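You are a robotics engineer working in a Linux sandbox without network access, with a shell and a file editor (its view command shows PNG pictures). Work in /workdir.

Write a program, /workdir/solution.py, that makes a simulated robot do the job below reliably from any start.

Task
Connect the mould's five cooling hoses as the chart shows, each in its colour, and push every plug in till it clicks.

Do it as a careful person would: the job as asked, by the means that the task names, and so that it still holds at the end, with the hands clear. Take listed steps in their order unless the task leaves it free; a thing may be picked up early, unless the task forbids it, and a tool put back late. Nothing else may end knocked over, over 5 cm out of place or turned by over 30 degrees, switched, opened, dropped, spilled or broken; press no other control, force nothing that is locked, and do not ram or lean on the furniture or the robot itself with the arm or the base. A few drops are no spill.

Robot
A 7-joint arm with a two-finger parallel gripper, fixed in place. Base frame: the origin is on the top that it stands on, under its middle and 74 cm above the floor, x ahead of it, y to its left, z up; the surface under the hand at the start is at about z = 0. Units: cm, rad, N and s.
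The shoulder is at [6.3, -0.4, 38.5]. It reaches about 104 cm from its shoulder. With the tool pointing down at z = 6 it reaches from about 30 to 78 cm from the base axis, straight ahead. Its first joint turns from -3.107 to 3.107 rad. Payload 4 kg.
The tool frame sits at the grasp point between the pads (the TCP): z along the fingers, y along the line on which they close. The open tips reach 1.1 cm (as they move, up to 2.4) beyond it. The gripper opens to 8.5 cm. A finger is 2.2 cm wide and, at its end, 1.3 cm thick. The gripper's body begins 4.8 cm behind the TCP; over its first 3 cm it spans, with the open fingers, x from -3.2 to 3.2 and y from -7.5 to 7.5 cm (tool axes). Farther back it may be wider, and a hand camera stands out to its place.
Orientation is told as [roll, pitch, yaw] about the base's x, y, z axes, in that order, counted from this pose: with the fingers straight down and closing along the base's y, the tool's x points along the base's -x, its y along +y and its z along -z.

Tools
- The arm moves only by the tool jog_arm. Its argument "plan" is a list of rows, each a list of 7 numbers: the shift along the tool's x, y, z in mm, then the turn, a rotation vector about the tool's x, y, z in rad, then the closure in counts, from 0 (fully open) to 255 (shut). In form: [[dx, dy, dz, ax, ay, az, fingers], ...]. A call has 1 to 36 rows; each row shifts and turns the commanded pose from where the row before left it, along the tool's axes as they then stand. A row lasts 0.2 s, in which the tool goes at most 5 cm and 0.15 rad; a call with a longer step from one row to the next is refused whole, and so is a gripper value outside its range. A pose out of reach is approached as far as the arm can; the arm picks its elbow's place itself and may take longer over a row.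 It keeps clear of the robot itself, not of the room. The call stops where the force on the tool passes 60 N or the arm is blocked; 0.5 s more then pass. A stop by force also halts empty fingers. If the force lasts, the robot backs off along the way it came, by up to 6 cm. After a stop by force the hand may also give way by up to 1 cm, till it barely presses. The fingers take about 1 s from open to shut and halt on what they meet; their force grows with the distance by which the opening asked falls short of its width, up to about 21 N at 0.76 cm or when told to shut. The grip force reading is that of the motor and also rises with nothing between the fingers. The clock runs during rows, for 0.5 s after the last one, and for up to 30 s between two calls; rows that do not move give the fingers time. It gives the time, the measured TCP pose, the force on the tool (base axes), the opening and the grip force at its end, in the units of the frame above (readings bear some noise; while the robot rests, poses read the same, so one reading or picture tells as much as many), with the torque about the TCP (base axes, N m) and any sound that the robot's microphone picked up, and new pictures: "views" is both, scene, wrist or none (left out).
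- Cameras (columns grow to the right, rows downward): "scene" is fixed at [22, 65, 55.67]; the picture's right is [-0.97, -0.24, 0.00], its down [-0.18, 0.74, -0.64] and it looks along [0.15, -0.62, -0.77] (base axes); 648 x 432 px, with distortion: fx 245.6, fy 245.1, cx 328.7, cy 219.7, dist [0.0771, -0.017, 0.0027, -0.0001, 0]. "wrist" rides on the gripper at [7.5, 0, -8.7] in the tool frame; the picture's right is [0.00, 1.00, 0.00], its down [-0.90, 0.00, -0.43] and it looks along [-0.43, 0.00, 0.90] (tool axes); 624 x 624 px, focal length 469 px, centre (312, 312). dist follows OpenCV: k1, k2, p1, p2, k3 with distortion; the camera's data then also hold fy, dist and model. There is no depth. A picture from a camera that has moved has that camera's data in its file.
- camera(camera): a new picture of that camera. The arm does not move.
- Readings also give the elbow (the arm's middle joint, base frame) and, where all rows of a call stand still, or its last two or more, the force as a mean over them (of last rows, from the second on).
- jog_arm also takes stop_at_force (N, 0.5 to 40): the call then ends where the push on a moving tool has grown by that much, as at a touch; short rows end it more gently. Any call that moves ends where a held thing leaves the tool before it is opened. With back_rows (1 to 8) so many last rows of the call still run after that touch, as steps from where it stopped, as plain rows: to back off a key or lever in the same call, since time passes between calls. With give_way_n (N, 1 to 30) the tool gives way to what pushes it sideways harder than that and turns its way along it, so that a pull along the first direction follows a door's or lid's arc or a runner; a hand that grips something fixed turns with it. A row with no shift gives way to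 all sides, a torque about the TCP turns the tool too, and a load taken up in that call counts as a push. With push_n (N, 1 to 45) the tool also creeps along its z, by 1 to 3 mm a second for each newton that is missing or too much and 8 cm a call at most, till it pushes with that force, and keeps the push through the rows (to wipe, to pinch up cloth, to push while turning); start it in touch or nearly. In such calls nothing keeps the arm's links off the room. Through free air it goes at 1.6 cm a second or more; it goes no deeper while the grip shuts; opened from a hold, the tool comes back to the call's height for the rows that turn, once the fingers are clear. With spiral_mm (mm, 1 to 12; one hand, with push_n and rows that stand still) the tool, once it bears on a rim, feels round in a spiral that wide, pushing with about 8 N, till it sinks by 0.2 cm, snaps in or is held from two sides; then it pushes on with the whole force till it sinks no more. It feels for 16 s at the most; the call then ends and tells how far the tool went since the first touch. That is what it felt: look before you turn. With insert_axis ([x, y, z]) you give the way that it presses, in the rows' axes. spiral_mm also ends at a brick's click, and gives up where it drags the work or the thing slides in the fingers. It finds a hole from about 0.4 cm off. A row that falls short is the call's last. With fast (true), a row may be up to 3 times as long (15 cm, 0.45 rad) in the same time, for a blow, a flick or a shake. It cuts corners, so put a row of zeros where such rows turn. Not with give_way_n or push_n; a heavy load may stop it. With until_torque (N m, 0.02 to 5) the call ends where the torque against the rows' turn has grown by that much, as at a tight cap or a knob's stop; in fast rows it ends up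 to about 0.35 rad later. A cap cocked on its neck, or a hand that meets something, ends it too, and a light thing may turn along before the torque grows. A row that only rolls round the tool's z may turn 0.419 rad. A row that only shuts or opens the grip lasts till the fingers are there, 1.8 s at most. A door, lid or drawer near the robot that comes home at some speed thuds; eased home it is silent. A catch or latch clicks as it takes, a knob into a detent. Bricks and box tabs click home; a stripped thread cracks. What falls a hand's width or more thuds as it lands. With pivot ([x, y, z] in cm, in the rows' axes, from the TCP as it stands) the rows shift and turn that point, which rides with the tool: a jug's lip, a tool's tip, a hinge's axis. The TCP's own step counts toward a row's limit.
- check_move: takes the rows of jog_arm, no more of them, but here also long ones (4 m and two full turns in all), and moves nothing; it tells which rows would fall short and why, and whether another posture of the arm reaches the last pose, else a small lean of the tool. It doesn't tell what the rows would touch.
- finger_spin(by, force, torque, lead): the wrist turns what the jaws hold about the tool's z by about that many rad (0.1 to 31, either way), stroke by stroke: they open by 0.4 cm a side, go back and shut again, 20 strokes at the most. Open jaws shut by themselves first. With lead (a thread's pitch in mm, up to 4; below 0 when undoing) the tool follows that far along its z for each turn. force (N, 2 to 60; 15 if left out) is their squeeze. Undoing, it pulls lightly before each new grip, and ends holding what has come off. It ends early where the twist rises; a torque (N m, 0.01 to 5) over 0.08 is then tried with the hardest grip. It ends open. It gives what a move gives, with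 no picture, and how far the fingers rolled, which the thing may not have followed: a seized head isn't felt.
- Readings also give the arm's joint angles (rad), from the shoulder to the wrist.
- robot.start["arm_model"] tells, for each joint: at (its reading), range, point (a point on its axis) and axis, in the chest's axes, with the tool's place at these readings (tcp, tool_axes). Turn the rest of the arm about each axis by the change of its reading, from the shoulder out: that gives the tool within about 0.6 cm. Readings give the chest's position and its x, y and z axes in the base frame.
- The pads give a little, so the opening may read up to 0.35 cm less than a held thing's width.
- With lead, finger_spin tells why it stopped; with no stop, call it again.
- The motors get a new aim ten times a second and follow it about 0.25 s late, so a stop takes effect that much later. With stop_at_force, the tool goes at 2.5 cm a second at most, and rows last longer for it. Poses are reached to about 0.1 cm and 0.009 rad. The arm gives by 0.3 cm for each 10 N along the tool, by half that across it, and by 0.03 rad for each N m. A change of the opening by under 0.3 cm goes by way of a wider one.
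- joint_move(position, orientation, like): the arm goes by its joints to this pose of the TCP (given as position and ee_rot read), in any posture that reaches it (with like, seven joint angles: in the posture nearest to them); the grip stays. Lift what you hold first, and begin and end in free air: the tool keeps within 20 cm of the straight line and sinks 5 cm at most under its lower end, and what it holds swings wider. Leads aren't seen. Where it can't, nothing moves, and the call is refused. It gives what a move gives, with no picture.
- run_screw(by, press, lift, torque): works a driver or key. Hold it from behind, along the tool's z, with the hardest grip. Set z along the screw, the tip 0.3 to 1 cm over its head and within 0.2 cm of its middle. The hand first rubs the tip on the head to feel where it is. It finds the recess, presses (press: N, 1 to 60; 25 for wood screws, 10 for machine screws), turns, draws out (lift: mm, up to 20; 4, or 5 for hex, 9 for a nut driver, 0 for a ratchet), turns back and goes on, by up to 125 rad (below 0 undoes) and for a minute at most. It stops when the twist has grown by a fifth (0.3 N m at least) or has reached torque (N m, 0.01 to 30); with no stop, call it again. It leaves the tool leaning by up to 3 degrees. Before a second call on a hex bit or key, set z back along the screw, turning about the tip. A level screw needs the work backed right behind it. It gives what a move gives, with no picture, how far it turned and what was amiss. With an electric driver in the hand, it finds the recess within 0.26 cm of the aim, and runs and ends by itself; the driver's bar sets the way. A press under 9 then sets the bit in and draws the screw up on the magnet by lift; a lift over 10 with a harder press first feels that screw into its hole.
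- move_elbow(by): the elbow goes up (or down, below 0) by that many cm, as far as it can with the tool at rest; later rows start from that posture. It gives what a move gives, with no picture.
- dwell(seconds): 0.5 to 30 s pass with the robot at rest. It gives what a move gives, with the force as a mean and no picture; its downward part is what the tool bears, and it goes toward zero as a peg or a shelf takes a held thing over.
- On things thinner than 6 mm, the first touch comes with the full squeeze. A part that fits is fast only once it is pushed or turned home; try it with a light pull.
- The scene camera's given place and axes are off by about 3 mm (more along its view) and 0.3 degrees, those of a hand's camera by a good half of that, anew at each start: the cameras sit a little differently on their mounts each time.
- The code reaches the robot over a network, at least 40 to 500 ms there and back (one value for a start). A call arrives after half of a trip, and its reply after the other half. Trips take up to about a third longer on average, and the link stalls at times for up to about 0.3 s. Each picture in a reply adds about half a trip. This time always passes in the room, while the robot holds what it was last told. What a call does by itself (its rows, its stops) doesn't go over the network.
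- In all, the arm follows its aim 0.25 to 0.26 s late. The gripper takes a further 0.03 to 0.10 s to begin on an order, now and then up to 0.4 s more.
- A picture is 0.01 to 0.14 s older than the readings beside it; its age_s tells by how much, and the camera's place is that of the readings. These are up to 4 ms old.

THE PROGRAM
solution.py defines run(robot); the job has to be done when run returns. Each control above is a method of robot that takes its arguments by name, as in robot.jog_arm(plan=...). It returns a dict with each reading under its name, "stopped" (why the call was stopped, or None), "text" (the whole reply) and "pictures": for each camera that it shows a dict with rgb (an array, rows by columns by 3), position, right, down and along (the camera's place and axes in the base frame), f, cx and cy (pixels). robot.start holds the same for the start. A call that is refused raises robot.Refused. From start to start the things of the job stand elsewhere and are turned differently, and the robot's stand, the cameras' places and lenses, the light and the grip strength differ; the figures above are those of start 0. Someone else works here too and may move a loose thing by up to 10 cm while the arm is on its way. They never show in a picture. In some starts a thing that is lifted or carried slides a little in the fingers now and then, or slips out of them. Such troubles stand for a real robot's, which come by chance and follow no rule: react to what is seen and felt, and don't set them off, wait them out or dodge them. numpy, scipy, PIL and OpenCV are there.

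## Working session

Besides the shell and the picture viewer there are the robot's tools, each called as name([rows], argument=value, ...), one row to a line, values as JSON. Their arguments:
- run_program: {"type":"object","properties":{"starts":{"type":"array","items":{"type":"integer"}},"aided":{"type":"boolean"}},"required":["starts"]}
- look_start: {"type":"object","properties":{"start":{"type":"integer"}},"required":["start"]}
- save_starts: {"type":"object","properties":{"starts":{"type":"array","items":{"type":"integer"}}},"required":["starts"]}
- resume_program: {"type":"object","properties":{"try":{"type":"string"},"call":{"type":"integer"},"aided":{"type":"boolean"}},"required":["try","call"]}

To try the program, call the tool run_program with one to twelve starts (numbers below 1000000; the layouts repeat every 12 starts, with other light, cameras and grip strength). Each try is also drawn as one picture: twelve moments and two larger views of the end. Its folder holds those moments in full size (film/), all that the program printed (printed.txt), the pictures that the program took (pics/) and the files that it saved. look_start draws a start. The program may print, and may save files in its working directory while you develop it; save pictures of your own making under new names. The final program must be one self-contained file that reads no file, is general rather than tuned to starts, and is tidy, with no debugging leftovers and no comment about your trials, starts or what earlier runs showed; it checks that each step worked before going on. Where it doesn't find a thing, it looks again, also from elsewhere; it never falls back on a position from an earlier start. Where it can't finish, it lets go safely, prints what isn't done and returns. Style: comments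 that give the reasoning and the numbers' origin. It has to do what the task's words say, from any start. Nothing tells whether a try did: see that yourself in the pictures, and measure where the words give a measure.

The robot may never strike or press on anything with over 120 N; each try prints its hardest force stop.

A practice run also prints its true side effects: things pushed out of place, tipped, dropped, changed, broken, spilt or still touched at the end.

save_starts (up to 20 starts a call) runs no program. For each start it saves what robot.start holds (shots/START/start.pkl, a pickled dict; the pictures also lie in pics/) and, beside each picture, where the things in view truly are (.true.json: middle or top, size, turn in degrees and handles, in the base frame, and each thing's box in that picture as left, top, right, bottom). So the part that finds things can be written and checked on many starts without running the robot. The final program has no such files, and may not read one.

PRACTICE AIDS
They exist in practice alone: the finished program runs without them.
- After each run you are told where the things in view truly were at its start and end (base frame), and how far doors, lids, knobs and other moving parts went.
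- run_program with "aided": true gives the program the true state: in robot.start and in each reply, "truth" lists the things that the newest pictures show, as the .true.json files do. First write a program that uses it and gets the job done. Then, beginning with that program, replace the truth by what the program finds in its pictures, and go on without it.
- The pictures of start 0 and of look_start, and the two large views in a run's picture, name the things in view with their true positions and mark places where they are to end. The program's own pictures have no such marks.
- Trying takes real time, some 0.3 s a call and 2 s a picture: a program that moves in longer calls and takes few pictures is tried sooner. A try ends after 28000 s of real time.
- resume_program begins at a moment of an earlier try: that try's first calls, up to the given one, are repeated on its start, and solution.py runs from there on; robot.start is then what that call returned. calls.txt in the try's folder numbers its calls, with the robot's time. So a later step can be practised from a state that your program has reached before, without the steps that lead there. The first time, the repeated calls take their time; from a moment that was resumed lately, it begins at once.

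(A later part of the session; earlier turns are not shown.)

run_program(starts=[162,164,168,169,170,171,172,173,174,175,178,179])

```text
start 162: the program ran to its end; ended at 2456 s after 1012 calls; force stops 0; side effects: none; picture: runs/051_start162/film.png
truly, at the start (base frame, cm): blue hose middle [13.8, 48.6, 0.5]; hose plug middle [29.7, 65.9, 0.8], turned -137.0 degrees; hose plug middle [-2.4, 31.5, 0.8], turned -121.0 degrees; red hose middle [12.8, 43.4, 0.5]; hose plug middle [31.9, 63.2, 0.8], turned -150.0 degrees; hose plug middle [-6.7, 24.0, 0.8], turned -132.0 degrees; blue hose middle [17.0, 42.4, 0.5]; hose plug middle [33.5, 59.2, 0.8], turned 62.0 degrees; hose plug middle [0.2, 25.9, 0.8], turned -117.0 degrees; black hose middle [22.4, 41.2, 1.0]; hose plug middle [34.7, 50.4, 0.8], turned 37.0 degrees; hose plug middle [8.4, 34.7, 1.4], turned 137.0 degrees; red hose middle [24.8, 44.4, 0.5]; hose plug middle [42.5, 65.4, 0.8], turned -163.0 degrees; hose plug middle [7.0, 23.4, 0.8], turned -116.0 degrees; hose chart middle [70.4, 46.5, 13.3], turned -115.0 degrees
truly, at the end (base frame, cm): blue hose middle [32.6, 29.5, 21.8]; hose plug middle [40.5, 38.0, 11.6], turned 62.0 degrees; hose plug middle [24.5, 21.9, 9.1], turned 159.0 degrees; red hose middle [27.1, 26.5, 23.9]; hose plug middle [36.3, 33.7, 11.6], turned -62.0 degrees; hose plug middle [20.5, 18.0, 9.1], turned -36.0 degrees; blue hose middle [26.3, 31.3, 22.4]; hose plug middle [32.3, 37.7, 11.6], turned -110.0 degrees; hose plug middle [20.5, 25.9, 9.1], turned -89.0 degrees; black hose middle [38.1, 43.9, 20.2]; hose plug middle [36.6, 41.9, 11.6], turned -111.0 degrees; hose plug middle [40.1, 45.4, 11.6], turned -59.0 degrees; red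 hose middle [30.3, 31.6, 22.1]; hose plug middle [44.0, 41.5, 11.6], turned 0.0 degrees; hose plug middle [16.5, 21.9, 9.1], turned -3.0 degrees
Looking again: the plug didn't click in socket C.

start 164: the program ran to its end; ended at 1765 s after 823 calls; force stops 0; side effects: none; picture: runs/051_start164/film.png
truly, at the start (base frame, cm): blue hose middle [53.8, -23.5, 0.5]; hose plug middle [69.5, -40.8, 0.8], turned 123.0 degrees; hose plug middle [39.9, -4.7, 0.8], turned 125.0 degrees; red hose middle [42.0, -13.3, 0.7]; hose plug middle [64.9, -27.7, 0.8], turned 157.0 degrees; hose plug middle [23.5, 6.6, 0.8], turned -157.0 degrees; blue hose middle [36.6, -13.9, 0.5]; hose plug middle [54.4, -29.4, 0.8], turned 134.0 degrees; hose plug middle [19.1, 1.8, 0.8], turned 151.0 degrees; black hose middle [36.9, -22.7, 0.9]; hose plug middle [46.1, -35.2, 0.8], turned -59.0 degrees; hose plug middle [26.9, -10.9, 0.9], turned 133.0 degrees; red hose middle [36.7, -21.1, 0.5]; hose plug middle [57.4, -38.8, 0.8], turned 119.0 degrees; hose plug middle [14.6, -4.9, 0.8], turned 173.0 degrees
truly, at the end (base frame, cm): blue hose middle [29.5, -31.9, 21.8]; hose plug middle [38.0, -40.5, 11.6], turned -165.0 degrees; hose plug middle [22.0, -24.4, 9.1], turned -17.0 degrees; red hose middle [25.2, -27.6, 24.0]; hose plug middle [33.7, -36.3, 11.6], turned -165.0 degrees; hose plug middle [18.0, -20.5, 9.1], turned -30.0 degrees; blue hose middle [30.9, -26.2, 22.4]; hose plug middle [37.7, -32.3, 11.6], turned -151.0 degrees; hose plug middle [25.9, -20.5, 9.1], turned 48.0 degrees; black hose middle [44.1, -38.2, 20.2]; hose plug middle [42.0, -36.5, 11.6], turned -173.0 degrees; hose plug middle [45.5, -40.1, 11.6], turned 150.0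 degrees; red hose middle [31.1, -30.4, 22.3]; hose plug middle [41.5, -44.0, 11.6], turned 165.0 degrees; hose plug middle [21.9, -16.5, 9.1], turned 166.0 degrees

start 168: the program ran to its end; ended at 2261 s after 876 calls; force stops 0; side effects: none; picture: runs/051_start168/film.png
truly, at the start (base frame, cm): blue hose middle [38.4, 35.4, 0.8]; hose plug middle [61.6, 36.7, 0.8], turned 137.0 degrees; hose plug middle [16.4, 28.3, 1.5], turned -86.0 degrees; red hose middle [34.2, 33.9, 0.5]; hose plug middle [61.7, 32.8, 0.8], turned 160.0 degrees; hose plug middle [6.9, 36.7, 0.8], turned 174.0 degrees; blue hose middle [31.4, 28.6, 0.5]; hose plug middle [54.9, 28.8, 0.8], turned 7.0 degrees; hose plug middle [7.9, 28.9, 0.8], turned -7.0 degrees; black hose middle [36.4, 19.0, 0.5]; hose plug middle [51.9, 18.6, 0.8], turned 5.0 degrees; hose plug middle [20.9, 20.1, 0.8], turned -5.0 degrees; red hose middle [40.8, 21.1, 0.5]; hose plug middle [68.2, 17.8, 0.8], turned 143.0 degrees; hose plug middle [13.5, 24.3, 0.8], turned 180.0 degrees; hose chart middle [62.0, -6.5, 13.3], turned 178.0 degrees
truly, at the end (base frame, cm): blue hose middle [39.1, 7.7, 21.8]; hose plug middle [50.5, 8.2, 11.6], turned 13.0 degrees; hose plug middle [27.8, 8.2, 9.1], turned 106.0 degrees; red hose middle [32.5, 8.5, 24.0]; hose plug middle [44.5, 8.2, 11.6], turned -105.0 degrees; hose plug middle [22.2, 8.2, 9.1], turned 30.0 degrees; blue hose middle [35.5, 12.4, 22.3]; hose plug middle [44.5, 13.8, 11.6], turned -106.0 degrees; hose plug middle [27.8, 13.8, 9.1], turned 105.0 degrees; black hose middle [52.9, 14.3, 20.0]; hose plug middle [50.5, 13.9, 11.6], turned 77.0 degrees; hose plug middle [55.5, 13.8, 11.6], turned 15.0 degrees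; red hose middle [38.8, 11.8, 22.2]; hose plug middle [55.5, 8.2, 11.6], turned 30.0 degrees; hose plug middle [22.2, 13.8, 9.1], turned 90.0 degrees
Looking again: the fingers didn't close on what they were to take.

start 169: the program ran to its end; ended at 1765 s after 802 calls; force stops 0; side effects: none; picture: runs/051_start169/film.png
truly, at the start (base frame, cm): blue hose middle [23.8, 63.5, 0.5]; hose plug middle [42.3, 77.8, 0.8], turned -151.0 degrees; hose plug middle [5.2, 49.3, 0.8], turned -151.0 degrees; red hose middle [15.7, 47.2, 1.0]; hose plug middle [25.4, 72.5, 1.0], turned -101.0 degrees; hose plug middle [0.8, 24.4, 0.8], turned 46.0 degrees; blue hose middle [19.8, 58.1, 0.8]; hose plug middle [32.3, 78.0, 0.8], turned 38.0 degrees; hose plug middle [6.1, 39.2, 0.8], turned 47.0 degrees; black hose middle [26.1, 48.1, 0.5]; hose plug middle [36.1, 60.0, 0.8], turned 113.0 degrees; hose plug middle [15.9, 36.4, 0.8], turned 47.0 degrees; red hose middle [21.1, 48.5, 0.7]; hose plug middle [41.6, 66.7, 0.8], turned 47.0 degrees; hose plug middle [-0.9, 32.0, 0.8], turned 39.0 degrees
truly, at the end (base frame, cm): blue hose middle [26.2, 38.5, 22.4]; hose plug middle [32.3, 44.8, 11.6], turned 12.0 degrees; hose plug middle [20.5, 32.9, 9.1], turned 150.0 degrees; red hose middle [30.3, 38.2, 22.4]; hose plug middle [44.0, 48.6, 11.6], turned -107.0 degrees; hose plug middle [16.6, 29.0, 9.1], turned -89.0 degrees; blue hose middle [32.2, 37.5, 21.7]; hose plug middle [40.5, 45.1, 11.6], turned 30.0 degrees; hose plug middle [24.5, 29.0, 9.1], turned 152.0 degrees; black hose middle [38.4, 51.1, 20.1]; hose plug middle [36.5, 49.0, 11.6], turned -39.0 degrees; hose plug middle [40.1, 52.5, 11.6], turned -179.0 degrees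; red hose middle [28.6, 32.5, 24.0]; hose plug middle [36.3, 40.8, 11.6], turned 71.0 degrees; hose plug middle [20.5, 25.0, 9.1], turned 149.0 degrees

start 170: the program ran to its end; ended at 1629 s after 788 calls; force stops 0; side effects: none; picture: runs/051_start170/film.png
truly, at the start (base frame, cm): blue hose middle [52.5, 45.8, 0.5]; hose plug middle [76.0, 46.8, 0.8], turned 178.0 degrees; hose plug middle [29.0, 45.2, 0.8], turned -167.0 degrees; red hose middle [56.5, 37.5, 0.5]; hose plug middle [83.6, 32.7, 0.8], turned 67.0 degrees; hose plug middle [29.3, 40.2, 0.8], turned 21.0 degrees; blue hose middle [45.4, 34.9, 0.7]; hose plug middle [68.5, 38.9, 0.8], turned -175.0 degrees; hose plug middle [22.3, 31.1, 0.8], turned -14.0 degrees; black hose middle [47.2, 29.4, 0.5]; hose plug middle [62.7, 29.3, 0.8], turned 0.0 degrees; hose plug middle [31.7, 29.4, 0.8], turned 1.0 degrees; red hose middle [55.9, 32.5, 0.7]; hose plug middle [83.3, 30.8, 0.8], turned 80.0 degrees; hose plug middle [28.7, 36.1, 0.8], turned 169.0 degrees
truly, at the end (base frame, cm): blue hose middle [45.8, 23.7, 22.4]; hose plug middle [54.5, 23.8, 11.6], turned -21.0 degrees; hose plug middle [37.8, 23.8, 9.1], turned 105.0 degrees; red hose middle [48.4, 20.9, 22.2]; hose plug middle [65.5, 18.2, 11.6], turned -75.0 degrees; hose plug middle [32.2, 23.8, 9.1], turned -30.0 degrees; blue hose middle [48.5, 18.5, 21.8]; hose plug middle [60.5, 18.2, 11.6], turned -91.0 degrees; hose plug middle [37.8, 18.3, 9.1], turned 25.0 degrees; black hose middle [62.8, 24.5, 20.1]; hose plug middle [60.5, 23.9, 11.6], turned 136.0 degrees; hose plug middle [65.5, 23.8, 11.6], turned -40.0 degrees; red hose middle [43.2, 18.9, 24.0]; hose plug middle [32.2, 18.2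, 9.1], turned 30.0 degrees; hose plug middle [54.5, 18.2, 11.6], turned 120.0 degrees

start 171: the program ran to its end; ended at 1837 s after 886 calls; force stops 0; side effects: none; picture: runs/051_start171/film.png
truly, at the start (base frame, cm): blue hose middle [28.1, 44.4, 0.5]; hose plug middle [44.6, 61.1, 0.8], turned -139.0 degrees; hose plug middle [11.3, 27.9, 0.8], turned -124.0 degrees; red hose middle [39.0, 48.6, 0.5]; hose plug middle [59.1, 67.5, 0.8], turned -151.0 degrees; hose plug middle [18.6, 30.2, 0.8], turned -135.0 degrees; blue hose middle [38.0, 29.4, 0.5]; hose plug middle [55.4, 45.2, 0.8], turned 58.0 degrees; hose plug middle [20.3, 13.9, 0.8], turned -87.0 degrees; black hose middle [46.3, 38.2, 1.0]; hose plug middle [54.8, 51.1, 0.8], turned 50.0 degrees; hose plug middle [36.4, 26.3, 0.9], turned -132.0 degrees; red hose middle [45.4, 43.7, 0.5]; hose plug middle [63.8, 64.1, 0.8], turned 123.0 degrees; hose plug middle [26.4, 23.8, 0.8], turned 61.0 degrees
truly, at the end (base frame, cm): blue hose middle [49.8, 25.9, 21.7]; hose plug middle [58.2, 34.4, 11.6], turned -60.0 degrees; hose plug middle [42.2, 18.4, 9.1], turned 25.0 degrees; red hose middle [45.2, 23.2, 23.9]; hose plug middle [38.2, 14.4, 9.1], turned 76.0 degrees; hose plug middle [54.0, 30.2, 11.6], turned 180.0 degrees; blue hose middle [44.4, 27.5, 22.3]; hose plug middle [50.0, 34.2, 11.6], turned -2.0 degrees; hose plug middle [38.2, 22.3, 9.1], turned 150.0 degrees; black hose middle [55.6, 40.4, 20.1]; hose plug middle [54.2, 38.4, 11.6], turned -148.0 degrees; hose plug middle [57.8, 41.9, 11.6], turned -15.0 degrees; red hose middle [48.0, 27.4, 22.2]; hose plug middle [61.7, 38.0, 11.6], turned -46.0 degrees; hose plug middle [34.2, 18.4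, 9.1], turned 78.0 degrees
Looking again: something is in the fingers' way.

start 172: the program ran to its end; ended at 1929 s after 776 calls; force stops 0; side effects: none; picture: runs/051_start172/film.png
truly, at the start (base frame, cm): blue hose middle [19.0, 61.3, 0.5]; hose plug middle [35.5, 78.1, 0.8], turned -139.0 degrees; hose plug middle [2.3, 44.8, 0.8], turned -124.0 degrees; red hose middle [16.8, 53.9, 0.5]; hose plug middle [36.1, 73.5, 0.8], turned -146.0 degrees; hose plug middle [-2.8, 34.6, 0.8], turned -133.0 degrees; blue hose middle [29.4, 55.4, 0.8]; hose plug middle [48.2, 69.3, 0.8], turned 42.0 degrees; hose plug middle [9.8, 42.5, 0.8], turned 39.0 degrees; black hose middle [30.0, 52.9, 0.5]; hose plug middle [38.7, 65.7, 0.8], turned 61.0 degrees; hose plug middle [20.1, 40.9, 0.8], turned 46.0 degrees; red hose middle [26.9, 54.0, 0.5]; hose plug middle [45.1, 74.6, 0.8], turned 55.0 degrees; hose plug middle [8.5, 33.7, 0.8], turned 34.0 degrees
truly, at the end (base frame, cm): blue hose middle [29.5, 42.1, 22.3]; hose plug middle [35.8, 48.3, 11.6], turned 68.0 degrees; hose plug middle [24.1, 36.5, 9.1], turned 135.0 degrees; red hose middle [32.2, 36.1, 24.1]; hose plug middle [39.8, 44.3, 11.6], turned 14.0 degrees; hose plug middle [24.1, 28.6, 9.1], turned 166.0 degrees; blue hose middle [36.2, 39.7, 21.8]; hose plug middle [44.0, 48.5, 11.6], turned 120.0 degrees; hose plug middle [28.1, 32.5, 9.1], turned 135.0 degrees; black hose middle [41.7, 53.8, 20.2]; hose plug middle [43.6, 56.1, 11.6], turned -9.0 degrees; hose plug middle [40.0, 52.5, 11.6], turned 95.0 degrees; red hose middle [33.7, 42.1, 22.2]; hose plug middle [47.6, 52.1, 11.6], turned -31.0 degrees; hose plug middle [20.1, 32.6, 9.1], turned 63.0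 degrees

start 173: the program ran to its end; ended at 2024 s after 791 calls; force stops 0; side effects: none; picture: runs/051_start173/film.png
truly, at the start (base frame, cm): blue hose middle [26.7, 48.5, 0.5]; hose plug middle [43.1, 65.3, 0.8], turned -139.0 degrees; hose plug middle [10.0, 32.0, 0.8], turned -124.0 degrees; red hose middle [34.9, 39.4, 1.0]; hose plug middle [49.5, 62.7, 0.8], turned 52.0 degrees; hose plug middle [18.7, 17.4, 0.8], turned 48.0 degrees; blue hose middle [40.5, 42.3, 0.7]; hose plug middle [59.3, 56.1, 0.8], turned 87.0 degrees; hose plug middle [19.3, 32.6, 0.8], turned 18.0 degrees; black hose middle [41.0, 39.2, 1.0]; hose plug middle [51.1, 51.0, 0.8], turned 142.0 degrees; hose plug middle [30.8, 27.6, 0.8], turned -44.0 degrees; red hose middle [37.4, 41.2, 0.5]; hose plug middle [56.3, 61.0, 0.8], turned 87.0 degrees; hose plug middle [16.1, 23.9, 0.8], turned 28.0 degrees
truly, at the end (base frame, cm): blue hose middle [42.9, 25.7, 21.8]; hose plug middle [51.1, 34.4, 11.6], turned -61.0 degrees; hose plug middle [35.1, 18.4, 9.1], turned 104.0 degrees; red hose middle [38.9, 21.8, 24.0]; hose plug middle [46.9, 30.2, 11.6], turned 75.0 degrees; hose plug middle [31.1, 14.4, 9.1], turned 135.0 degrees; blue hose middle [36.3, 28.2, 22.3]; hose plug middle [31.1, 22.4, 9.1], turned 103.0 degrees; hose plug middle [42.9, 34.1, 11.6], turned 136.0 degrees; black hose middle [48.5, 40.4, 20.1]; hose plug middle [47.1, 38.4, 11.6], turned -133.0 degrees; hose plug middle [50.7, 41.9, 11.6], turned -59.0 degrees; red hose middle [40.8, 27.5, 22.3]; hose plug middle [54.7, 38.0, 11.6], turned -60.0 degrees; hose plug middle [27.2, 18.4, 9.1], turned 79.0 degrees

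start 174: the program ran to its end; ended at 1887 s after 836 calls; force stops 0; side effects: none; picture: runs/051_start174/film.png
truly, at the start (base frame, cm): blue hose middle [13.8, 48.6, 0.5]; hose plug middle [29.7, 65.9, 0.8], turned -137.0 degrees; hose plug middle [-2.4, 31.5, 0.8], turned -121.0 degrees; red hose middle [12.8, 43.4, 0.5]; hose plug middle [31.9, 63.2, 0.8], turned -150.0 degrees; hose plug middle [-6.7, 24.0, 0.8], turned -132.0 degrees; blue hose middle [17.0, 42.4, 0.5]; hose plug middle [33.5, 59.2, 0.8], turned 62.0 degrees; hose plug middle [0.2, 25.9, 0.8], turned -117.0 degrees; black hose middle [22.4, 41.2, 1.0]; hose plug middle [34.7, 50.4, 0.8], turned 37.0 degrees; hose plug middle [8.4, 34.7, 1.4], turned 137.0 degrees; red hose middle [24.8, 44.4, 0.5]; hose plug middle [42.5, 65.4, 0.8], turned -163.0 degrees; hose plug middle [7.0, 23.4, 0.8], turned -116.0 degrees; hose chart middle [70.4, 46.5, 13.3], turned -115.0 degrees
truly, at the end (base frame, cm): blue hose middle [32.4, 29.6, 21.8]; hose plug middle [40.5, 38.0, 11.6], turned 60.0 degrees; hose plug middle [24.5, 21.9, 9.1], turned 150.0 degrees; red hose middle [27.6, 25.9, 24.0]; hose plug middle [36.3, 33.7, 11.6], turned -75.0 degrees; hose plug middle [20.5, 18.0, 9.1], turned -46.0 degrees; blue hose middle [25.8, 31.4, 22.4]; hose plug middle [32.3, 37.7, 11.6], turned -46.0 degrees; hose plug middle [20.5, 25.9, 9.1], turned 66.0 degrees; black hose middle [37.8, 43.7, 20.1]; hose plug middle [36.5, 42.0, 11.6], turned -150.0 degrees; hose plug middle [40.1, 45.4, 11.6], turned -59.0 degrees; red hose middle [30.3, 30.8, 22.4]; hose plug middle [44.0, 41.5, 11.6], turned 180.0 degrees; hose plug middle [16.6, 21.9, 9.1], turned 172.0 degrees

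start 175: the program ran to its end; ended at 2326 s after 1007 calls; force stops 0; side effects: none; picture: runs/051_start175/film.png
truly, at the start (base frame, cm): blue hose middle [23.3, 64.5, 0.5]; hose plug middle [40.4, 80.6, 0.8], turned -142.0 degrees; hose plug middle [5.9, 48.7, 0.8], turned -122.0 degrees; red hose middle [18.7, 47.5, 0.9]; hose plug middle [41.6, 61.4, 1.1], turned 170.0 degrees; hose plug middle [0.0, 27.7, 0.8], turned -42.0 degrees; blue hose middle [20.5, 51.3, 0.8]; hose plug middle [37.6, 67.2, 0.8], turned 64.0 degrees; hose plug middle [1.5, 37.7, 0.8], turned 61.0 degrees; black hose middle [26.5, 47.5, 0.5]; hose plug middle [37.0, 58.8, 0.8], turned -89.0 degrees; hose plug middle [15.7, 36.3, 0.8], turned 46.0 degrees; red hose middle [23.8, 47.9, 0.5]; hose plug middle [41.3, 69.2, 0.8], turned 93.0 degrees; hose plug middle [6.0, 26.9, 0.8], turned 11.0 degrees
truly, at the end (base frame, cm): blue hose middle [36.1, 40.0, 21.8]; hose plug middle [44.0, 48.6, 11.6], turned 0.0 degrees; hose plug middle [28.0, 32.5, 9.1], turned 165.0 degrees; red hose middle [32.1, 36.1, 24.0]; hose plug middle [39.8, 44.4, 11.6], turned 75.0 degrees; hose plug middle [24.0, 28.6, 9.1], turned -150.0 degrees; blue hose middle [28.8, 42.2, 22.3]; hose plug middle [35.9, 48.3, 11.6], turned -160.0 degrees; hose plug middle [24.0, 36.5, 9.1], turned 16.0 degrees; black hose middle [41.7, 54.7, 20.0]; hose plug middle [43.7, 56.0, 11.6], turned -121.0 degrees; hose plug middle [40.1, 52.6, 11.6], turned -90.0 degrees; red hose middle [34.1, 41.8, 22.3]; hose plug middle [47.5, 52.1, 11.6], turned 29.0 degrees; hose plug middle [20.1, 32.5, 9.1], turned 150.0 degrees
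Looking again: the fingers didn't close on what they were to take.

start 178: the program ran to its end; ended at 1670 s after 786 calls; force stops 0; side effects: none; picture: runs/051_start178/film.png
truly, at the start (base frame, cm): blue hose middle [61.9, 25.0, 0.5]; hose plug middle [85.4, 25.2, 0.8], turned 176.0 degrees; hose plug middle [38.4, 25.2, 0.8], turned -169.0 degrees; red hose middle [43.7, 22.2, 0.5]; hose plug middle [71.2, 21.9, 0.8], turned 166.0 degrees; hose plug middle [16.2, 23.1, 0.8], turned -179.0 degrees; blue hose middle [47.0, 18.0, 0.5]; hose plug middle [70.5, 18.2, 0.8], turned 176.0 degrees; hose plug middle [23.5, 18.2, 0.8], turned -170.0 degrees; black hose middle [59.5, 13.1, 0.5]; hose plug middle [74.9, 14.7, 0.8], turned 9.0 degrees; hose plug middle [44.0, 12.4, 0.8], turned -2.0 degrees; red hose middle [49.5, 11.2, 0.5]; hose plug middle [76.9, 12.8, 0.8], turned 166.0 degrees; hose plug middle [22.0, 11.1, 0.8], turned 176.0 degrees; hose chart middle [83.8, -24.6, 13.3], turned 163.0 degrees
truly, at the end (base frame, cm): blue hose middle [45.8, 3.4, 22.3]; hose plug middle [54.5, 3.8, 11.6], turned 30.0 degrees; hose plug middle [37.8, 3.8, 9.1], turned 105.0 degrees; red hose middle [42.5, -1.6, 24.0]; hose plug middle [54.5, -1.8, 11.6], turned -105.0 degrees; hose plug middle [32.2, -1.8, 9.1], turned 31.0 degrees; blue hose middle [48.5, -2.4, 21.8]; hose plug middle [60.5, -1.8, 11.6], turned -104.0 degrees; hose plug middle [37.8, -1.8, 9.1], turned 61.0 degrees; black hose middle [62.7, 3.3, 20.1]; hose plug middle [65.5, 3.8, 11.6], turned -50.0 degrees; hose plug middle [60.5, 3.8, 11.6], turned 33.0 degrees; red hose middle [48.7, 0.3, 22.3]; hose plug middle [65.5, -1.8, 11.6], turned -32.0 degrees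; hose plug middle [32.2, 3.8, 9.1], turned 105.0 degrees

start 179: the program ran to its end; ended at 1827 s after 797 calls; force stops 0; side effects: none; picture: runs/051_start179/film.png
truly, at the start (base frame, cm): blue hose middle [56.6, -10.0, 0.5]; hose plug middle [33.0, -10.0, 0.8], turned -4.0 degrees; hose plug middle [80.1, -10.3, 0.8], turned 11.0 degrees; red hose middle [52.4, 3.2, 0.5]; hose plug middle [24.9, 3.4, 0.8], turned -25.0 degrees; hose plug middle [79.8, 3.8, 0.8], turned -3.0 degrees; blue hose middle [46.1, 7.3, 5.9]; hose plug middle [60.5, -7.5, 0.9], turned 57.0 degrees; black hose middle [53.4, 6.4, 0.5]; hose plug middle [37.9, 7.1, 0.8], turned 179.0 degrees; hose plug middle [68.9, 5.5, 0.8], turned 176.0 degrees; red hose middle [45.3, -1.2, 0.5]; hose plug middle [18.6, -6.8, 0.8], turned 2.0 degrees; hose plug middle [72.6, 0.3, 0.8], turned 4.0 degrees
truly, at the end (base frame, cm): blue hose middle [56.1, 17.4, 21.8]; hose plug middle [44.5, 16.8, 11.6], turned 165.0 degrees; hose plug middle [67.2, 16.8, 9.1], turned -75.0 degrees; red hose middle [56.6, 13.5, 22.2]; hose plug middle [39.5, 16.8, 11.6], turned 88.0 degrees; hose plug middle [72.8, 11.1, 9.1], turned 151.0 degrees; blue hose middle [59.8, 11.0, 22.4]; hose plug middle [50.5, 11.2, 11.6], turned 75.0 degrees; hose plug middle [67.2, 11.1, 9.1], turned -163.0 degrees; black hose middle [41.7, 11.2, 20.2]; hose plug middle [39.5, 11.2, 11.6], turned 123.0 degrees; hose plug middle [44.5, 11.2, 11.6], turned -74.0 degrees; red hose middle [61.6, 15.7, 24.0]; hose plug middle [72.8, 16.8, 9.1], turned 149.0 degrees; hose plug middle [50.5, 16.8, 11.6], turned -53.0 degrees
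```

```bash
cd /workdir; ls; grep -n "DEBUG" dev/*.py; wc -l dev/p*.py
```

```text
__pycache__
dev
dev_v1
dev_v10
dev_v11
dev_v2
dev_v3
dev_v4
dev_v5
dev_v6
dev_v7
dev_v8
dev_v9
final_v1.py
final_v2.py
final_v3.py
final_v4.py
pics
runs
shots
solution.py
start0
v
dev/dbg.py:5:DEBUG = {'n': 0, 'truth': []}
dev/dbg.py:9:    DEBUG['calls'] = DEBUG.get('calls', 0) + 1
dev/dbg.py:12:    DEBUG['t'] = reply['time']
dev/dbg.py:15:    DEBUG['s'] = DEBUG.get('s', 0) + 1
dev/dbg.py:16:    cv2.imwrite('scene%02d.jpg' % DEBUG['s'], job.arm.robot.camera(camera='scene')['pictures']['scene']['rgb'][..., ::-1]); log('  scene', DEBUG['s'], 't %.0f' % DEBUG['t'])
dev/dbg.py:28:    DEBUG['k'] = DEBUG.get('k', 0) + 1
dev/dbg.py:29:    if __name__ != 'offline': pickle.dump(dict(T=T, p=job.arm.p, R=R, before=before.__dict__, seen=seen.__dict__, eyes=[np.r_[v.given[0], v.given[1].ravel()] for v in views], ages=[v.age for v in views], error=job.station.mount.error, opening=job.arm.opening, blocks=job.station.blocks.boxes), open('%s%02d.pkl' % (what, DEBUG['k']), 'wb'))
dev/dbg.py:34:    DEBUG['n'] += 1
dev/dbg.py:35:    log('survey', DEBUG['n'], len(views), 'views', 't %.0f' % DEBUG['t'], 'cpu %.0f' % time.process_time())
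dev/dbg.py:48:        cv2.imwrite('survey%02d.jpg' % DEBUG['n'], np.vstack([np.hstack(ims[i:i + 4]) for i in range(0, len(ims), 4)])[..., ::-1])
dev/dbg.py:49:        pickle.dump(dict(hoses=[(h.line, [p.__dict__ for p in h.plugs], h.price, h.shown) for h in st.hoses], eyes=[np.r_[v.given[0], v.given[1].ravel()] for v in views], ages=[v.age for v in views], error=st.mount.error, sockets=st.sockets, q=st.arm.q, home=st.home, edge=st.edge, blocks=st.blocks.boxes, frame=(st.origin, st.axes, st.yaw)), open('survey%02d.pkl' % DEBUG['n'], 'wb'))
dev/p3_view.py:25:        self.age = picture.get("age_s")  # DEBUG
dev/p8_job.py:119:        self.chooser.tugged |= self.anchors  # DEBUG TEST
dev/rp.py:32:DEBUG['t'] = 0
dev/strip.py:4:src = '\n'.join(l for l in src.split('\n') if not re.match(r'\s*log(_\w+)?\(', l) and '# DEBUG' not in l).rstrip('\n') + '\n'
dev/strip.py:5:tree = ast.parse(src); assert not re.search(r'\blog(_\w+)?\(|DEBUG|\btime\.|open\(', src)
   124 dev/p1_geom.py
   396 dev/p2_arm.py
   233 dev/p3_view.py
   419 dev/p4_plug.py
    75 dev/p5_hold.py
   212 dev/p6_station.py
   423 dev/p7_plan.py
   324 dev/p8_job.py
  2206 total
```

```bash
cd /workdir; cat dev/p8_job.py
```

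```text
# ---------------------------------------------------------------- the work

class Job:
    """Carries out the chosen moves and checks each step of them."""

    PATIENCE = 9  # moves in a row that seat no plug
    ON_SLEEVE = (1.25, 1.66)  # a held sleeve reads 1.4 to 1.55 cm; more is the hex or a plug gripped askew

    def __init__(self, robot):
        self.arm = Arm(robot)
        self.station = Station(self.arm)
        self.chooser = Chooser(self.station)
        self.taken = None  # for what is in the fingers: the Pose at which it was taken, and its Planner
        self.anchors = set()  # the sockets in which the hose of this move is seated

    def work(self):
        """Look, choose and move, till the pictures of a last look leave no socket empty."""
        arm, station = self.arm, self.station
        arm.line(arm.p + 8 * UP, step=4)  # well above everything, before the joints are moved
        views = station.find()
        # The most plugs seated so far, the rounds since, and those in a row that failed or found no move.
        most = idle = troubles = vain = 0
        while idle < self.PATIENCE:
            move, self.anchors = None, set()
            try:
                station.survey(views, widely=troubles > 1)
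                move = self.chooser.press() or (self.chooser.choose() if station.undone() else None)
                if move is None:
                    return
                {Connect: self.connect, Shift: self.shift, Press: self.press}[type(move)](move)
                troubles = vain = 0
            except (Stuck, arm.robot.Refused) as trouble:
                troubles, vain = troubles + 1, 0 if move else vain + 1
                if vain >= 3:  # three looks in a row have shown nothing to try
                    raise
                if isinstance(trouble, Caught):
                    self.chooser.catches[move.hose.colour] += 1
                    self.chooser.tugged |= self.anchors
                print(f"Looking again: {trouble}.")
                log('TROUBLE', trouble); log_scene(self)
                self.let_go()
            idle, most = (0 if len(station.home) > most else idle + 1), max(most, len(station.home))
            views = None
        raise Stuck("the work doesn't get on")

    def grip(self, p, R, slack, openings):
        """Come in along the fingers to within slack of a pose, shut them, and check what they hold."""
        arm = self.arm
        # A hose that is brushed pushes back with a few newtons; more is something hard.
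        arm.line(p - 3 * R[:, 2], R, stop_at_force=12)
        if not arm.stopped:
            arm.line(p, R, step=0.35, rest=1, stop_at_force=8)
        if not arm.stopped and norm(p - arm.p) > 0.07:
            arm.nudge(p - arm.p, stop_at_force=8)
        log('  at grip', arm.R.T @ (arm.p - p), arm.stopped)
        if norm(p - arm.p) > slack:
            raise Stuck("something is in the fingers' way")
        arm.fingers(0)
        log('  opening', arm.opening)
        if not openings[0] < arm.opening < openings[1]:
            raise Stuck("the fingers didn't close on what they were to take")

    def shift(self, move):
        """Take a hose and lay it down elsewhere."""
        arm = self.arm
        log('SHIFT', move.hose.colour)
        self.chooser.misses.append(("shift", move.hold.p))
        arm.fingers(READY)
        arm.travel(way_in(self.station.planner(READY), move.hold))
        self.grip(move.hold.p, move.hold.R, 1.2, (0.5, 1.9))  # the hose reads 0.65 cm, a hex 1.8
        way = self.chooser.way_over(move, arm.q)
        if not way:
            raise NoWay("there is no clear way for the hose")
        self.carry(move.hose, *way, by_feel=True)
        for pose in move.descent[1:]:
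            log_scene(self)
            arm.draw(*pose)
        arm.line(move.drop.p, move.drop.R, step=1.0, stop_at_force=6)
        self.release()
        self.rise()

    def carry(self, hose, planner, lift, find, by_feel=False):
        """Lift what the fingers hold and take it along a Route; always by feel if it was caught before."""
        arm = self.arm
        self.taken = (Pose(arm.p, arm.R, arm.q), planner)
        self.anchors = {plug.socket for plug in hose.plugs[:hose.seated]}
        arm.draw(arm.p + lift)
        return arm.travel(find, by_feel or self.chooser.catches[hose.colour] > 0)

    def release(self):
        """Open a little, so as to catch nothing beside the fingers, and draw them back."""
        arm = self.arm
        self.taken = None
        arm.fingers(READY + 0.5)
        arm.line(arm.p - 7 * arm.R[:, 2])

    def connect(self, move):
        """Take a plug, carry it to its socket and seat it."""
        arm, station, hose, end, name = self.arm, self.station, move.hose, move.end, move.name
        log('CONNECT', hose.colour, end, name, 'price %.1f risk %.1f lean %.0f' % (move.price, move.risk, math.degrees(move.lean)))
        self.chooser.misses.append(("connect", hose.plugs[end].at(2.7)))
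        held = self.take(move)
        carriage = Carriage(station, hose, end, name, held)
        start = carriage.start(arm.q)
        if not start:
            raise NoWay(f"there is no clear way to socket {name}")
        way = self.carry(hose, carriage.planner, start[0], carriage.route).index
        for posture in carriage.legs[way, 1:]:
            arm.read(arm.robot.dwell(seconds=2.0))  # the hanging hose swings to its side
            arm.follow(np.linspace(arm.q, posture, 5))
        outward, fall = -unit(arm.R[:, 2] * [1, 1, 0]), carriage.falls[way]
        log('  side %.0f fall %.0f' % tuple(np.degrees(wrap(bearing(np.array([outward, fall])) - station.yaw))))
        self.seat(self.check_held(held), held, name)
        log_scene(self)
        station.home.add(name)
        self.anchors.add(name)
        self.chooser.tugged |= self.anchors  # DEBUG TEST
        self.chooser.misses.clear()
        self.chooser.catches[hose.colour] = min(1, self.chooser.catches[hose.colour])
        plug = seated(hose.colour, name, station.sockets)
        station.hoses.remove(hose)
        station.hoses.append(guessed([hose.plugs[0], plug]) if hose.seated else drooping(plug, fall))
        self.release()
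        # The hose may lie on the hand, which therefore leaves level, and to the side away from it;
        # but always somewhat to the front, since the arches stand behind. One that is hooked
        # under the hand holds it back, and comes off as the hand rises.
        aside = (outward * (fall @ outward) - fall) / max(0.3, norm(np.cross(fall, outward)))
        way, front = outward + 0.2 * UP + 0.9 * aside, station.axes[:, 1]
        self.withdraw(10, way + max(0.0, 0.4 - way @ front) * front, stop_at_force=6)
        self.rise()
        log_scene(self)

    def press(self, move):
        """Take a seated plug as it was held for seating, and push it home."""
        arm = self.arm
        log('PRESS')
        arm.fingers(READY)
        arm.travel(way_in(self.station.planner(READY), move.hold))
        self.grip(move.hold.p, move.hold.R, 0.6, self.ON_SLEEVE)
        log_scene(self)
        self.push(1.5, 25)
        self.release()
        self.withdraw(10, self.station.axes[:, 1] - arm.R[:, 2], stop_at_force=6)
        self.rise()

    def rise(self):
        """Take the hand up from among the hoses, by feel. If it is held back it has one on it,
        and goes down again to draw out to the front or to a side first."""
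        arm, (along, front, _) = self.arm, self.station.axes.T
        for way in (front, front - 2 * along, front + 2 * along, None):
            low = arm.p
            self.withdraw(22, UP + 0.4 * front, stop_at_force=6)
            log('  leave', self.station.local(low), self.station.local(arm.p), bool(arm.stopped))
            if "force" not in (arm.stopped or ""):
                return
            log('HELD BACK'); log_scene(self)
            arm.line(low)
            if way is not None:
                self.withdraw(12, way, stop_at_force=12)
        raise Stuck("a hose lies on the hand")

    def withdraw(self, length, liked, **options):
        """Move the hand straight by a length, the clearest way near the liked one."""
        way = self.station.planner(self.arm.opening).way_out(self.arm.q, length, liked)
        if way:
            self.arm.line(self.arm.p + way[0], **options)
            if self.arm.stopped:
                log('  TUG', self.anchors)
                self.chooser.tugged |= self.anchors

    def take(self, move):
        """Measure a plug from two places near it, grip it, and give its pose in the tool's frame."""
        arm, station, (p, R, q), plug = self.arm, self.station, move.hold, move.hose.plugs[move.end]
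        roll, back = (grid.ravel() for grid in np.meshgrid([0.45, -0.45, 0.28, -0.28], [9.0, 14.0]))
        rolled = spin(roll[:, None] * plug.axis)
        aside = plug.back + rolled @ (p - plug.back) - back[:, None] * (rolled @ R[:, 2])
        planner, views = station.planner(READY), []
        arm.fingers(READY)
        with contextlib.suppress(NoWay):  # one picture will do, if less well
            arm.travel(lambda start: planner.route(start, aside, rolled @ R, 0.1 * back - 3 * np.abs(roll), q))
            views.append(station.picture())
        arm.travel(way_in(planner, move.hold))
        views.append(station.picture())
        seen = fit_plug(views, plug, FINE)
        log_plug(self, 'close', seen, plug, views)
        # From afar a plug is placed to within 1 cm. One that is much farther off has been moved.
        if seen.score < 0.4 or seen.apart(plug) > 1.8:
            raise Stuck("the plug isn't where it was")
        # Measured from so near, the plug's place needs less to spare than when the hold was chosen.
        ps, Rs, price, _ = plug_holds(station.room(move.hose, plug.at(2.7)), seen, [move.lean], grace=0.12)
        if not len(ps) or norm(turn_between(R, Rs)).min() > 0.5:
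            raise Stuck("the plug lies too tight")
        best = (price + 8 * norm(turn_between(R, Rs))).argmin()
        self.grip(ps[best], Rs[best], 0.6, self.ON_SLEEVE)
        return centred(seen.in_tool(arm.p, arm.R))

    def check_held(self, held):
        """The held plug as it sits now: it may have slid."""
        arm = self.arm
        view = self.station.picture(fingers_hide=False)
        seen = fit_held(view, held.moved(arm.p, arm.R), arm.R)
        log_plug(self, 'held', seen, held.moved(arm.p, arm.R), [view])
        if arm.opening < 1.1 or seen.score < 0.3:
            raise Stuck("the plug has slipped out of the fingers")
        seen = seen.in_tool(arm.p, arm.R)
        # Farther off, the pads would bear on the sleeve's taper or with their edge, and let it pivot.
        if norm(seen.at(2.2) - held.at(2.2)) > 0.65:
            raise Stuck("the plug has slid in the fingers")
        return seen

    def tip(self, held, name):
        """Where the held plug's tip is, counted from a socket's mouth."""
        return self.arm.p + self.arm.R @ held.at(PLUG_LENGTH) - self.station.sockets[name]

    def push(self, length, force):
        """Straight down, in rows of 1 mm so as to stop gently. Tells whether the catch was heard."""
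        arm = self.arm
        arm.line(arm.p - length * UP, step=0.1, stop_at_force=force)
        log('  push', force, self.station.local(arm.p), arm.heard, bool(arm.stopped))
        return "snap" in arm.heard

    def enter(self, seen, proper, name, R):
        """Poke lightly till the tip sinks into the socket. Tells whether it has clicked already."""
        arm, held, inward = self.arm, centred(seen), unit(R[:, 2] * [1, 1, 0])
        arm.line(self.station.sockets[name] + 1.5 * UP - R @ held.at(PLUG_LENGTH), R, step=1.5)
        # The picture and the grip tell the tip's place about equally well, and least well along
        # the fingers. Each poke goes where the bore most likely is, given those that missed.
        spots = np.stack(np.meshgrid(*[np.linspace(-0.8, 0.8, 33)] * 2), -1).reshape(-1, 2)
        odds = (1 + norm(spots / [0.3, 0.15]) ** 2) ** -2
        middle = R @ (held.at(PLUG_LENGTH) - (seen.at(PLUG_LENGTH) + proper.at(PLUG_LENGTH)) / 2)
        spots = middle * [1, 1, 0] + spots @ np.array([inward, np.cross(UP, inward)])

        def tip():
            return self.tip(held, name)

        def drawn_in(at):  # the socket's lead-in takes a tip that is 0.2 cm off
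            return ramp(norm((spots - at[..., None, :])[..., :2]), 0.26, 0.14)

        catchment = drawn_in(spots)
        for _ in range(14):  # so many pokes cover the socket's face
            aim = spots[(catchment @ odds).argmax()] + 0.4 * UP
            if tip()[2] < 0.2:
                arm.line(arm.p + (0.4 - tip()[2]) * UP, R, step=0.6)
            arm.line(arm.p + aim - tip(), R, step=0.6)
            arm.nudge((aim - tip()) * [1, 1, 0])
            clicked = self.push(1.5, 9)
            log('  poke', tip())
            if clicked or tip()[2] < -0.45:  # deeper than the lead-in and the tip's error together
                return clicked
            odds *= 1 - 0.95 * drawn_in(tip())
        raise Stuck(f"the plug didn't find socket {name}")

    def seat(self, seen, proper, name):
        """Push the held plug into its socket till it clicks, and try it.

        seen is the plug as the last picture shows it in the fingers, proper as they took it."""
        arm, held, inward = self.arm, centred(seen), bearing(self.arm.R[None, :, 2])
        clicked = self.enter(seen, proper, name, stood_up(held, inward)[0])
        # The catch takes at 13 to 17 N. More is no use once the fingers have slid down the plug.
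        clicked = clicked or self.push(2.4, 20)
        clicked = clicked or (self.tip(held, name)[2] > -DEPTH - 0.8 and self.push(2.4, 32))
        if not clicked:
            # It jams if it sits askew in the fingers. The socket holds it upright while they take it anew.
            depth, R = min(-self.tip(held, name)[2], 1.0), stood_up(proper, inward)[0]
            arm.fingers(READY)
            p = self.station.sockets[name] - depth * UP - R @ proper.at(PLUG_LENGTH)
            arm.line(p, R, step=0.3, rest=1, stop_at_force=8)
            arm.fingers(0)
            log('  regrip', arm.opening)
            gripped = self.ON_SLEEVE[0] < arm.opening < self.ON_SLEEVE[1]
            if not (gripped and (self.push(2.4, 20) or self.push(2.4, 32))):
                raise Stuck(f"the plug didn't click in socket {name}")
        # A locked plug holds the hand back; a loose one comes out with under 2 N.
        # The first 1.5 cm may go into easing the push.
        arm.line(arm.p + 3 * UP, step=0.1, stop_at_force=5)
        log('  pull', self.tip(held, name), arm.heard, arm.stopped)
        if not arm.stopped or arm.opening < 1.1:
            raise Stuck(f"the plug isn't locked in socket {name}")
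        # The click may come 0.2 cm before the hex is down, and that last bit goes as stiffly as the catch.
        # Pads that have slid 0.3 cm down the plug would land on the socket, so they take it higher up.
        slid = -DEPTH - self.tip(held, name)[2]
        if slid > 0.25:
            arm.fingers(READY)
            arm.nudge((slid + 0.1) * UP, stop_at_force=8)
            arm.fingers(0)
            log('  regrip', arm.opening)
        self.push(1.5, 25)

    def let_go(self):
        """Lay what is held back where it was taken, open the fingers and take the hand away."""
        arm = self.arm
        if self.taken and arm.opening > 0.4:
            (p, R, q), planner = self.taken
            with contextlib.suppress(Stuck):
                if any(norm(arm.p - at) < 5 for at in self.station.sockets.values()):
                    arm.line(arm.p + 3 * UP, step=0.3, stop_at_force=8)  # out of the socket first
                    if arm.stopped:
                        raise Stuck("the plug is held fast")
                if norm(arm.p - p) > 10:
                    arm.travel(lambda start: planner.route(start, p[None] + 8 * UP, R[None], near=q))
                arm.line(p + 0.3 * UP, R, step=1.0, stop_at_force=6)
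        self.taken = None
        if arm.closure == 255:
            arm.fingers(READY + 0.5)
        if arm.p[2] < ARCH_TOP:
            self.withdraw(8, -arm.R[:, 2], stop_at_force=15)
        if arm.p[2] < ARCH_TOP:
            with contextlib.suppress(Stuck):
                self.rise()


def run(robot):
    job = Job(robot)
    try:
        job.work()
    except (Stuck, robot.Refused) as trouble:
        print(f"Giving up: {trouble}.")
        log('GIVING UP', trouble)
        job.let_go()
    for colour, one, other in job.station.undone():
        print(f"Not done: the {colour} hose from {one} to {other}.")
    log('END', sorted(job.station.home), 'cpu %.0f' % time.process_time())
```

```bash
cd /workdir; for s in 162 168 175 171; do echo "=== $s"; grep -n TROUBLE -B10 runs/051_start$s/log.txt | cut -c1-190; done
```

```text
=== 162
188-  poke [ 0.14 -1.   -0.08]
189-  push 9 [-27.47   3.22  12.44]  True
190-  poke [ 0.31 -0.67 -0.07]
191-  push 9 [-27.5    2.89  12.43]  True
192-  poke [ 0.52 -0.93 -0.08]
193-  push 9 [-28.01   2.7   11.49]  False
194-  poke [ 0.26 -1.43 -1.02]
195-  push 20 [-27.97   2.69  11.02]  True
196-  push 32 [-28.04   2.63  11.02]  True
197-  regrip 0.02
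198:TROUBLE the plug didn't click in socket C
=== 168
141-    red 0.37 D 5 top 33
142-    red 0.15 [18  7  1] 0.92 [-37  13   1] 0.85 top 1
143-    blue 0.32 B 3 top 27
144-    blue 0.16 [ 5 18  1] 0.91 [-42  18   1] 0.89 top 1
145-    black 0.23 [-29   9   1] 0.71 [2 8 1] 0.67 top 1
146-  prove red 0 2 least 5.6 risk 2.3 total 5.6
147-CONNECT red 0 2 price 5.6 risk 2.3 lean 12
148-  close score 0.93 moved [ 0.   -0.02 -0.  ] [ 0.01 -0.   -0.03] 
149-  at grip [ 0.11 -0.05 -0.01] None
150-  opening 1.74
151:TROUBLE the fingers didn't close on what they were to take
=== 175
323-survey 21 4 views t 1742 cpu 137
324-    red 0.50 D 5 top 33
325-    red 0.31 2 C top 28
326-    blue 0.39 B 3 top 26
327-    blue 0.24 6 A top 29
328-    black 0.22 [3 9 1] 0.79 [-28   9   1] 0.69 top 1
329-  shift black price 0.5 0.9 up 0.0 = 0.8 turn 2 rise 5 [-13.25   9.16   2.72] -> [-11.55  17.33   3.02]
330-SHIFT black
331-  at grip [-0.11 -0.18 -0.62] stopped in row 10: the force on the tool changed by as much as was asked; the commanded pose now lies on the row's line, as far along as the tool got
332-  opening 0.01
333:TROUBLE the fingers didn't close on what they were to take
=== 171
96-survey 6 4 views t 460 cpu 43
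97-    red 0.29 5 [26 21  2] 0.55 top 20
98-    red 0.16 [-30  12   1] 0.88 [25 14  1] 0.78 top 1
99-    blue 0.27 B 3 top 27
100-    blue 0.24 [-41   9   1] 0.92 [6 7 1] 0.82 top 1 under black@-8
101-    black 0.22 [10 11  1] 0.78 [-21   7   1] 0.75 top 1
102-  prove red 1 D least 2.1 risk 0.3 total 2.1
103-CONNECT red 1 D price 2.1 risk 0.3 lean 35
104-  close score 0.92 moved [-0.16 -0.03  0.81] [-0.07 -0.02  0.09] 
105-  at grip [-0.26 -0.39 -2.71] None
106:TROUBLE something is in the fingers' way
```

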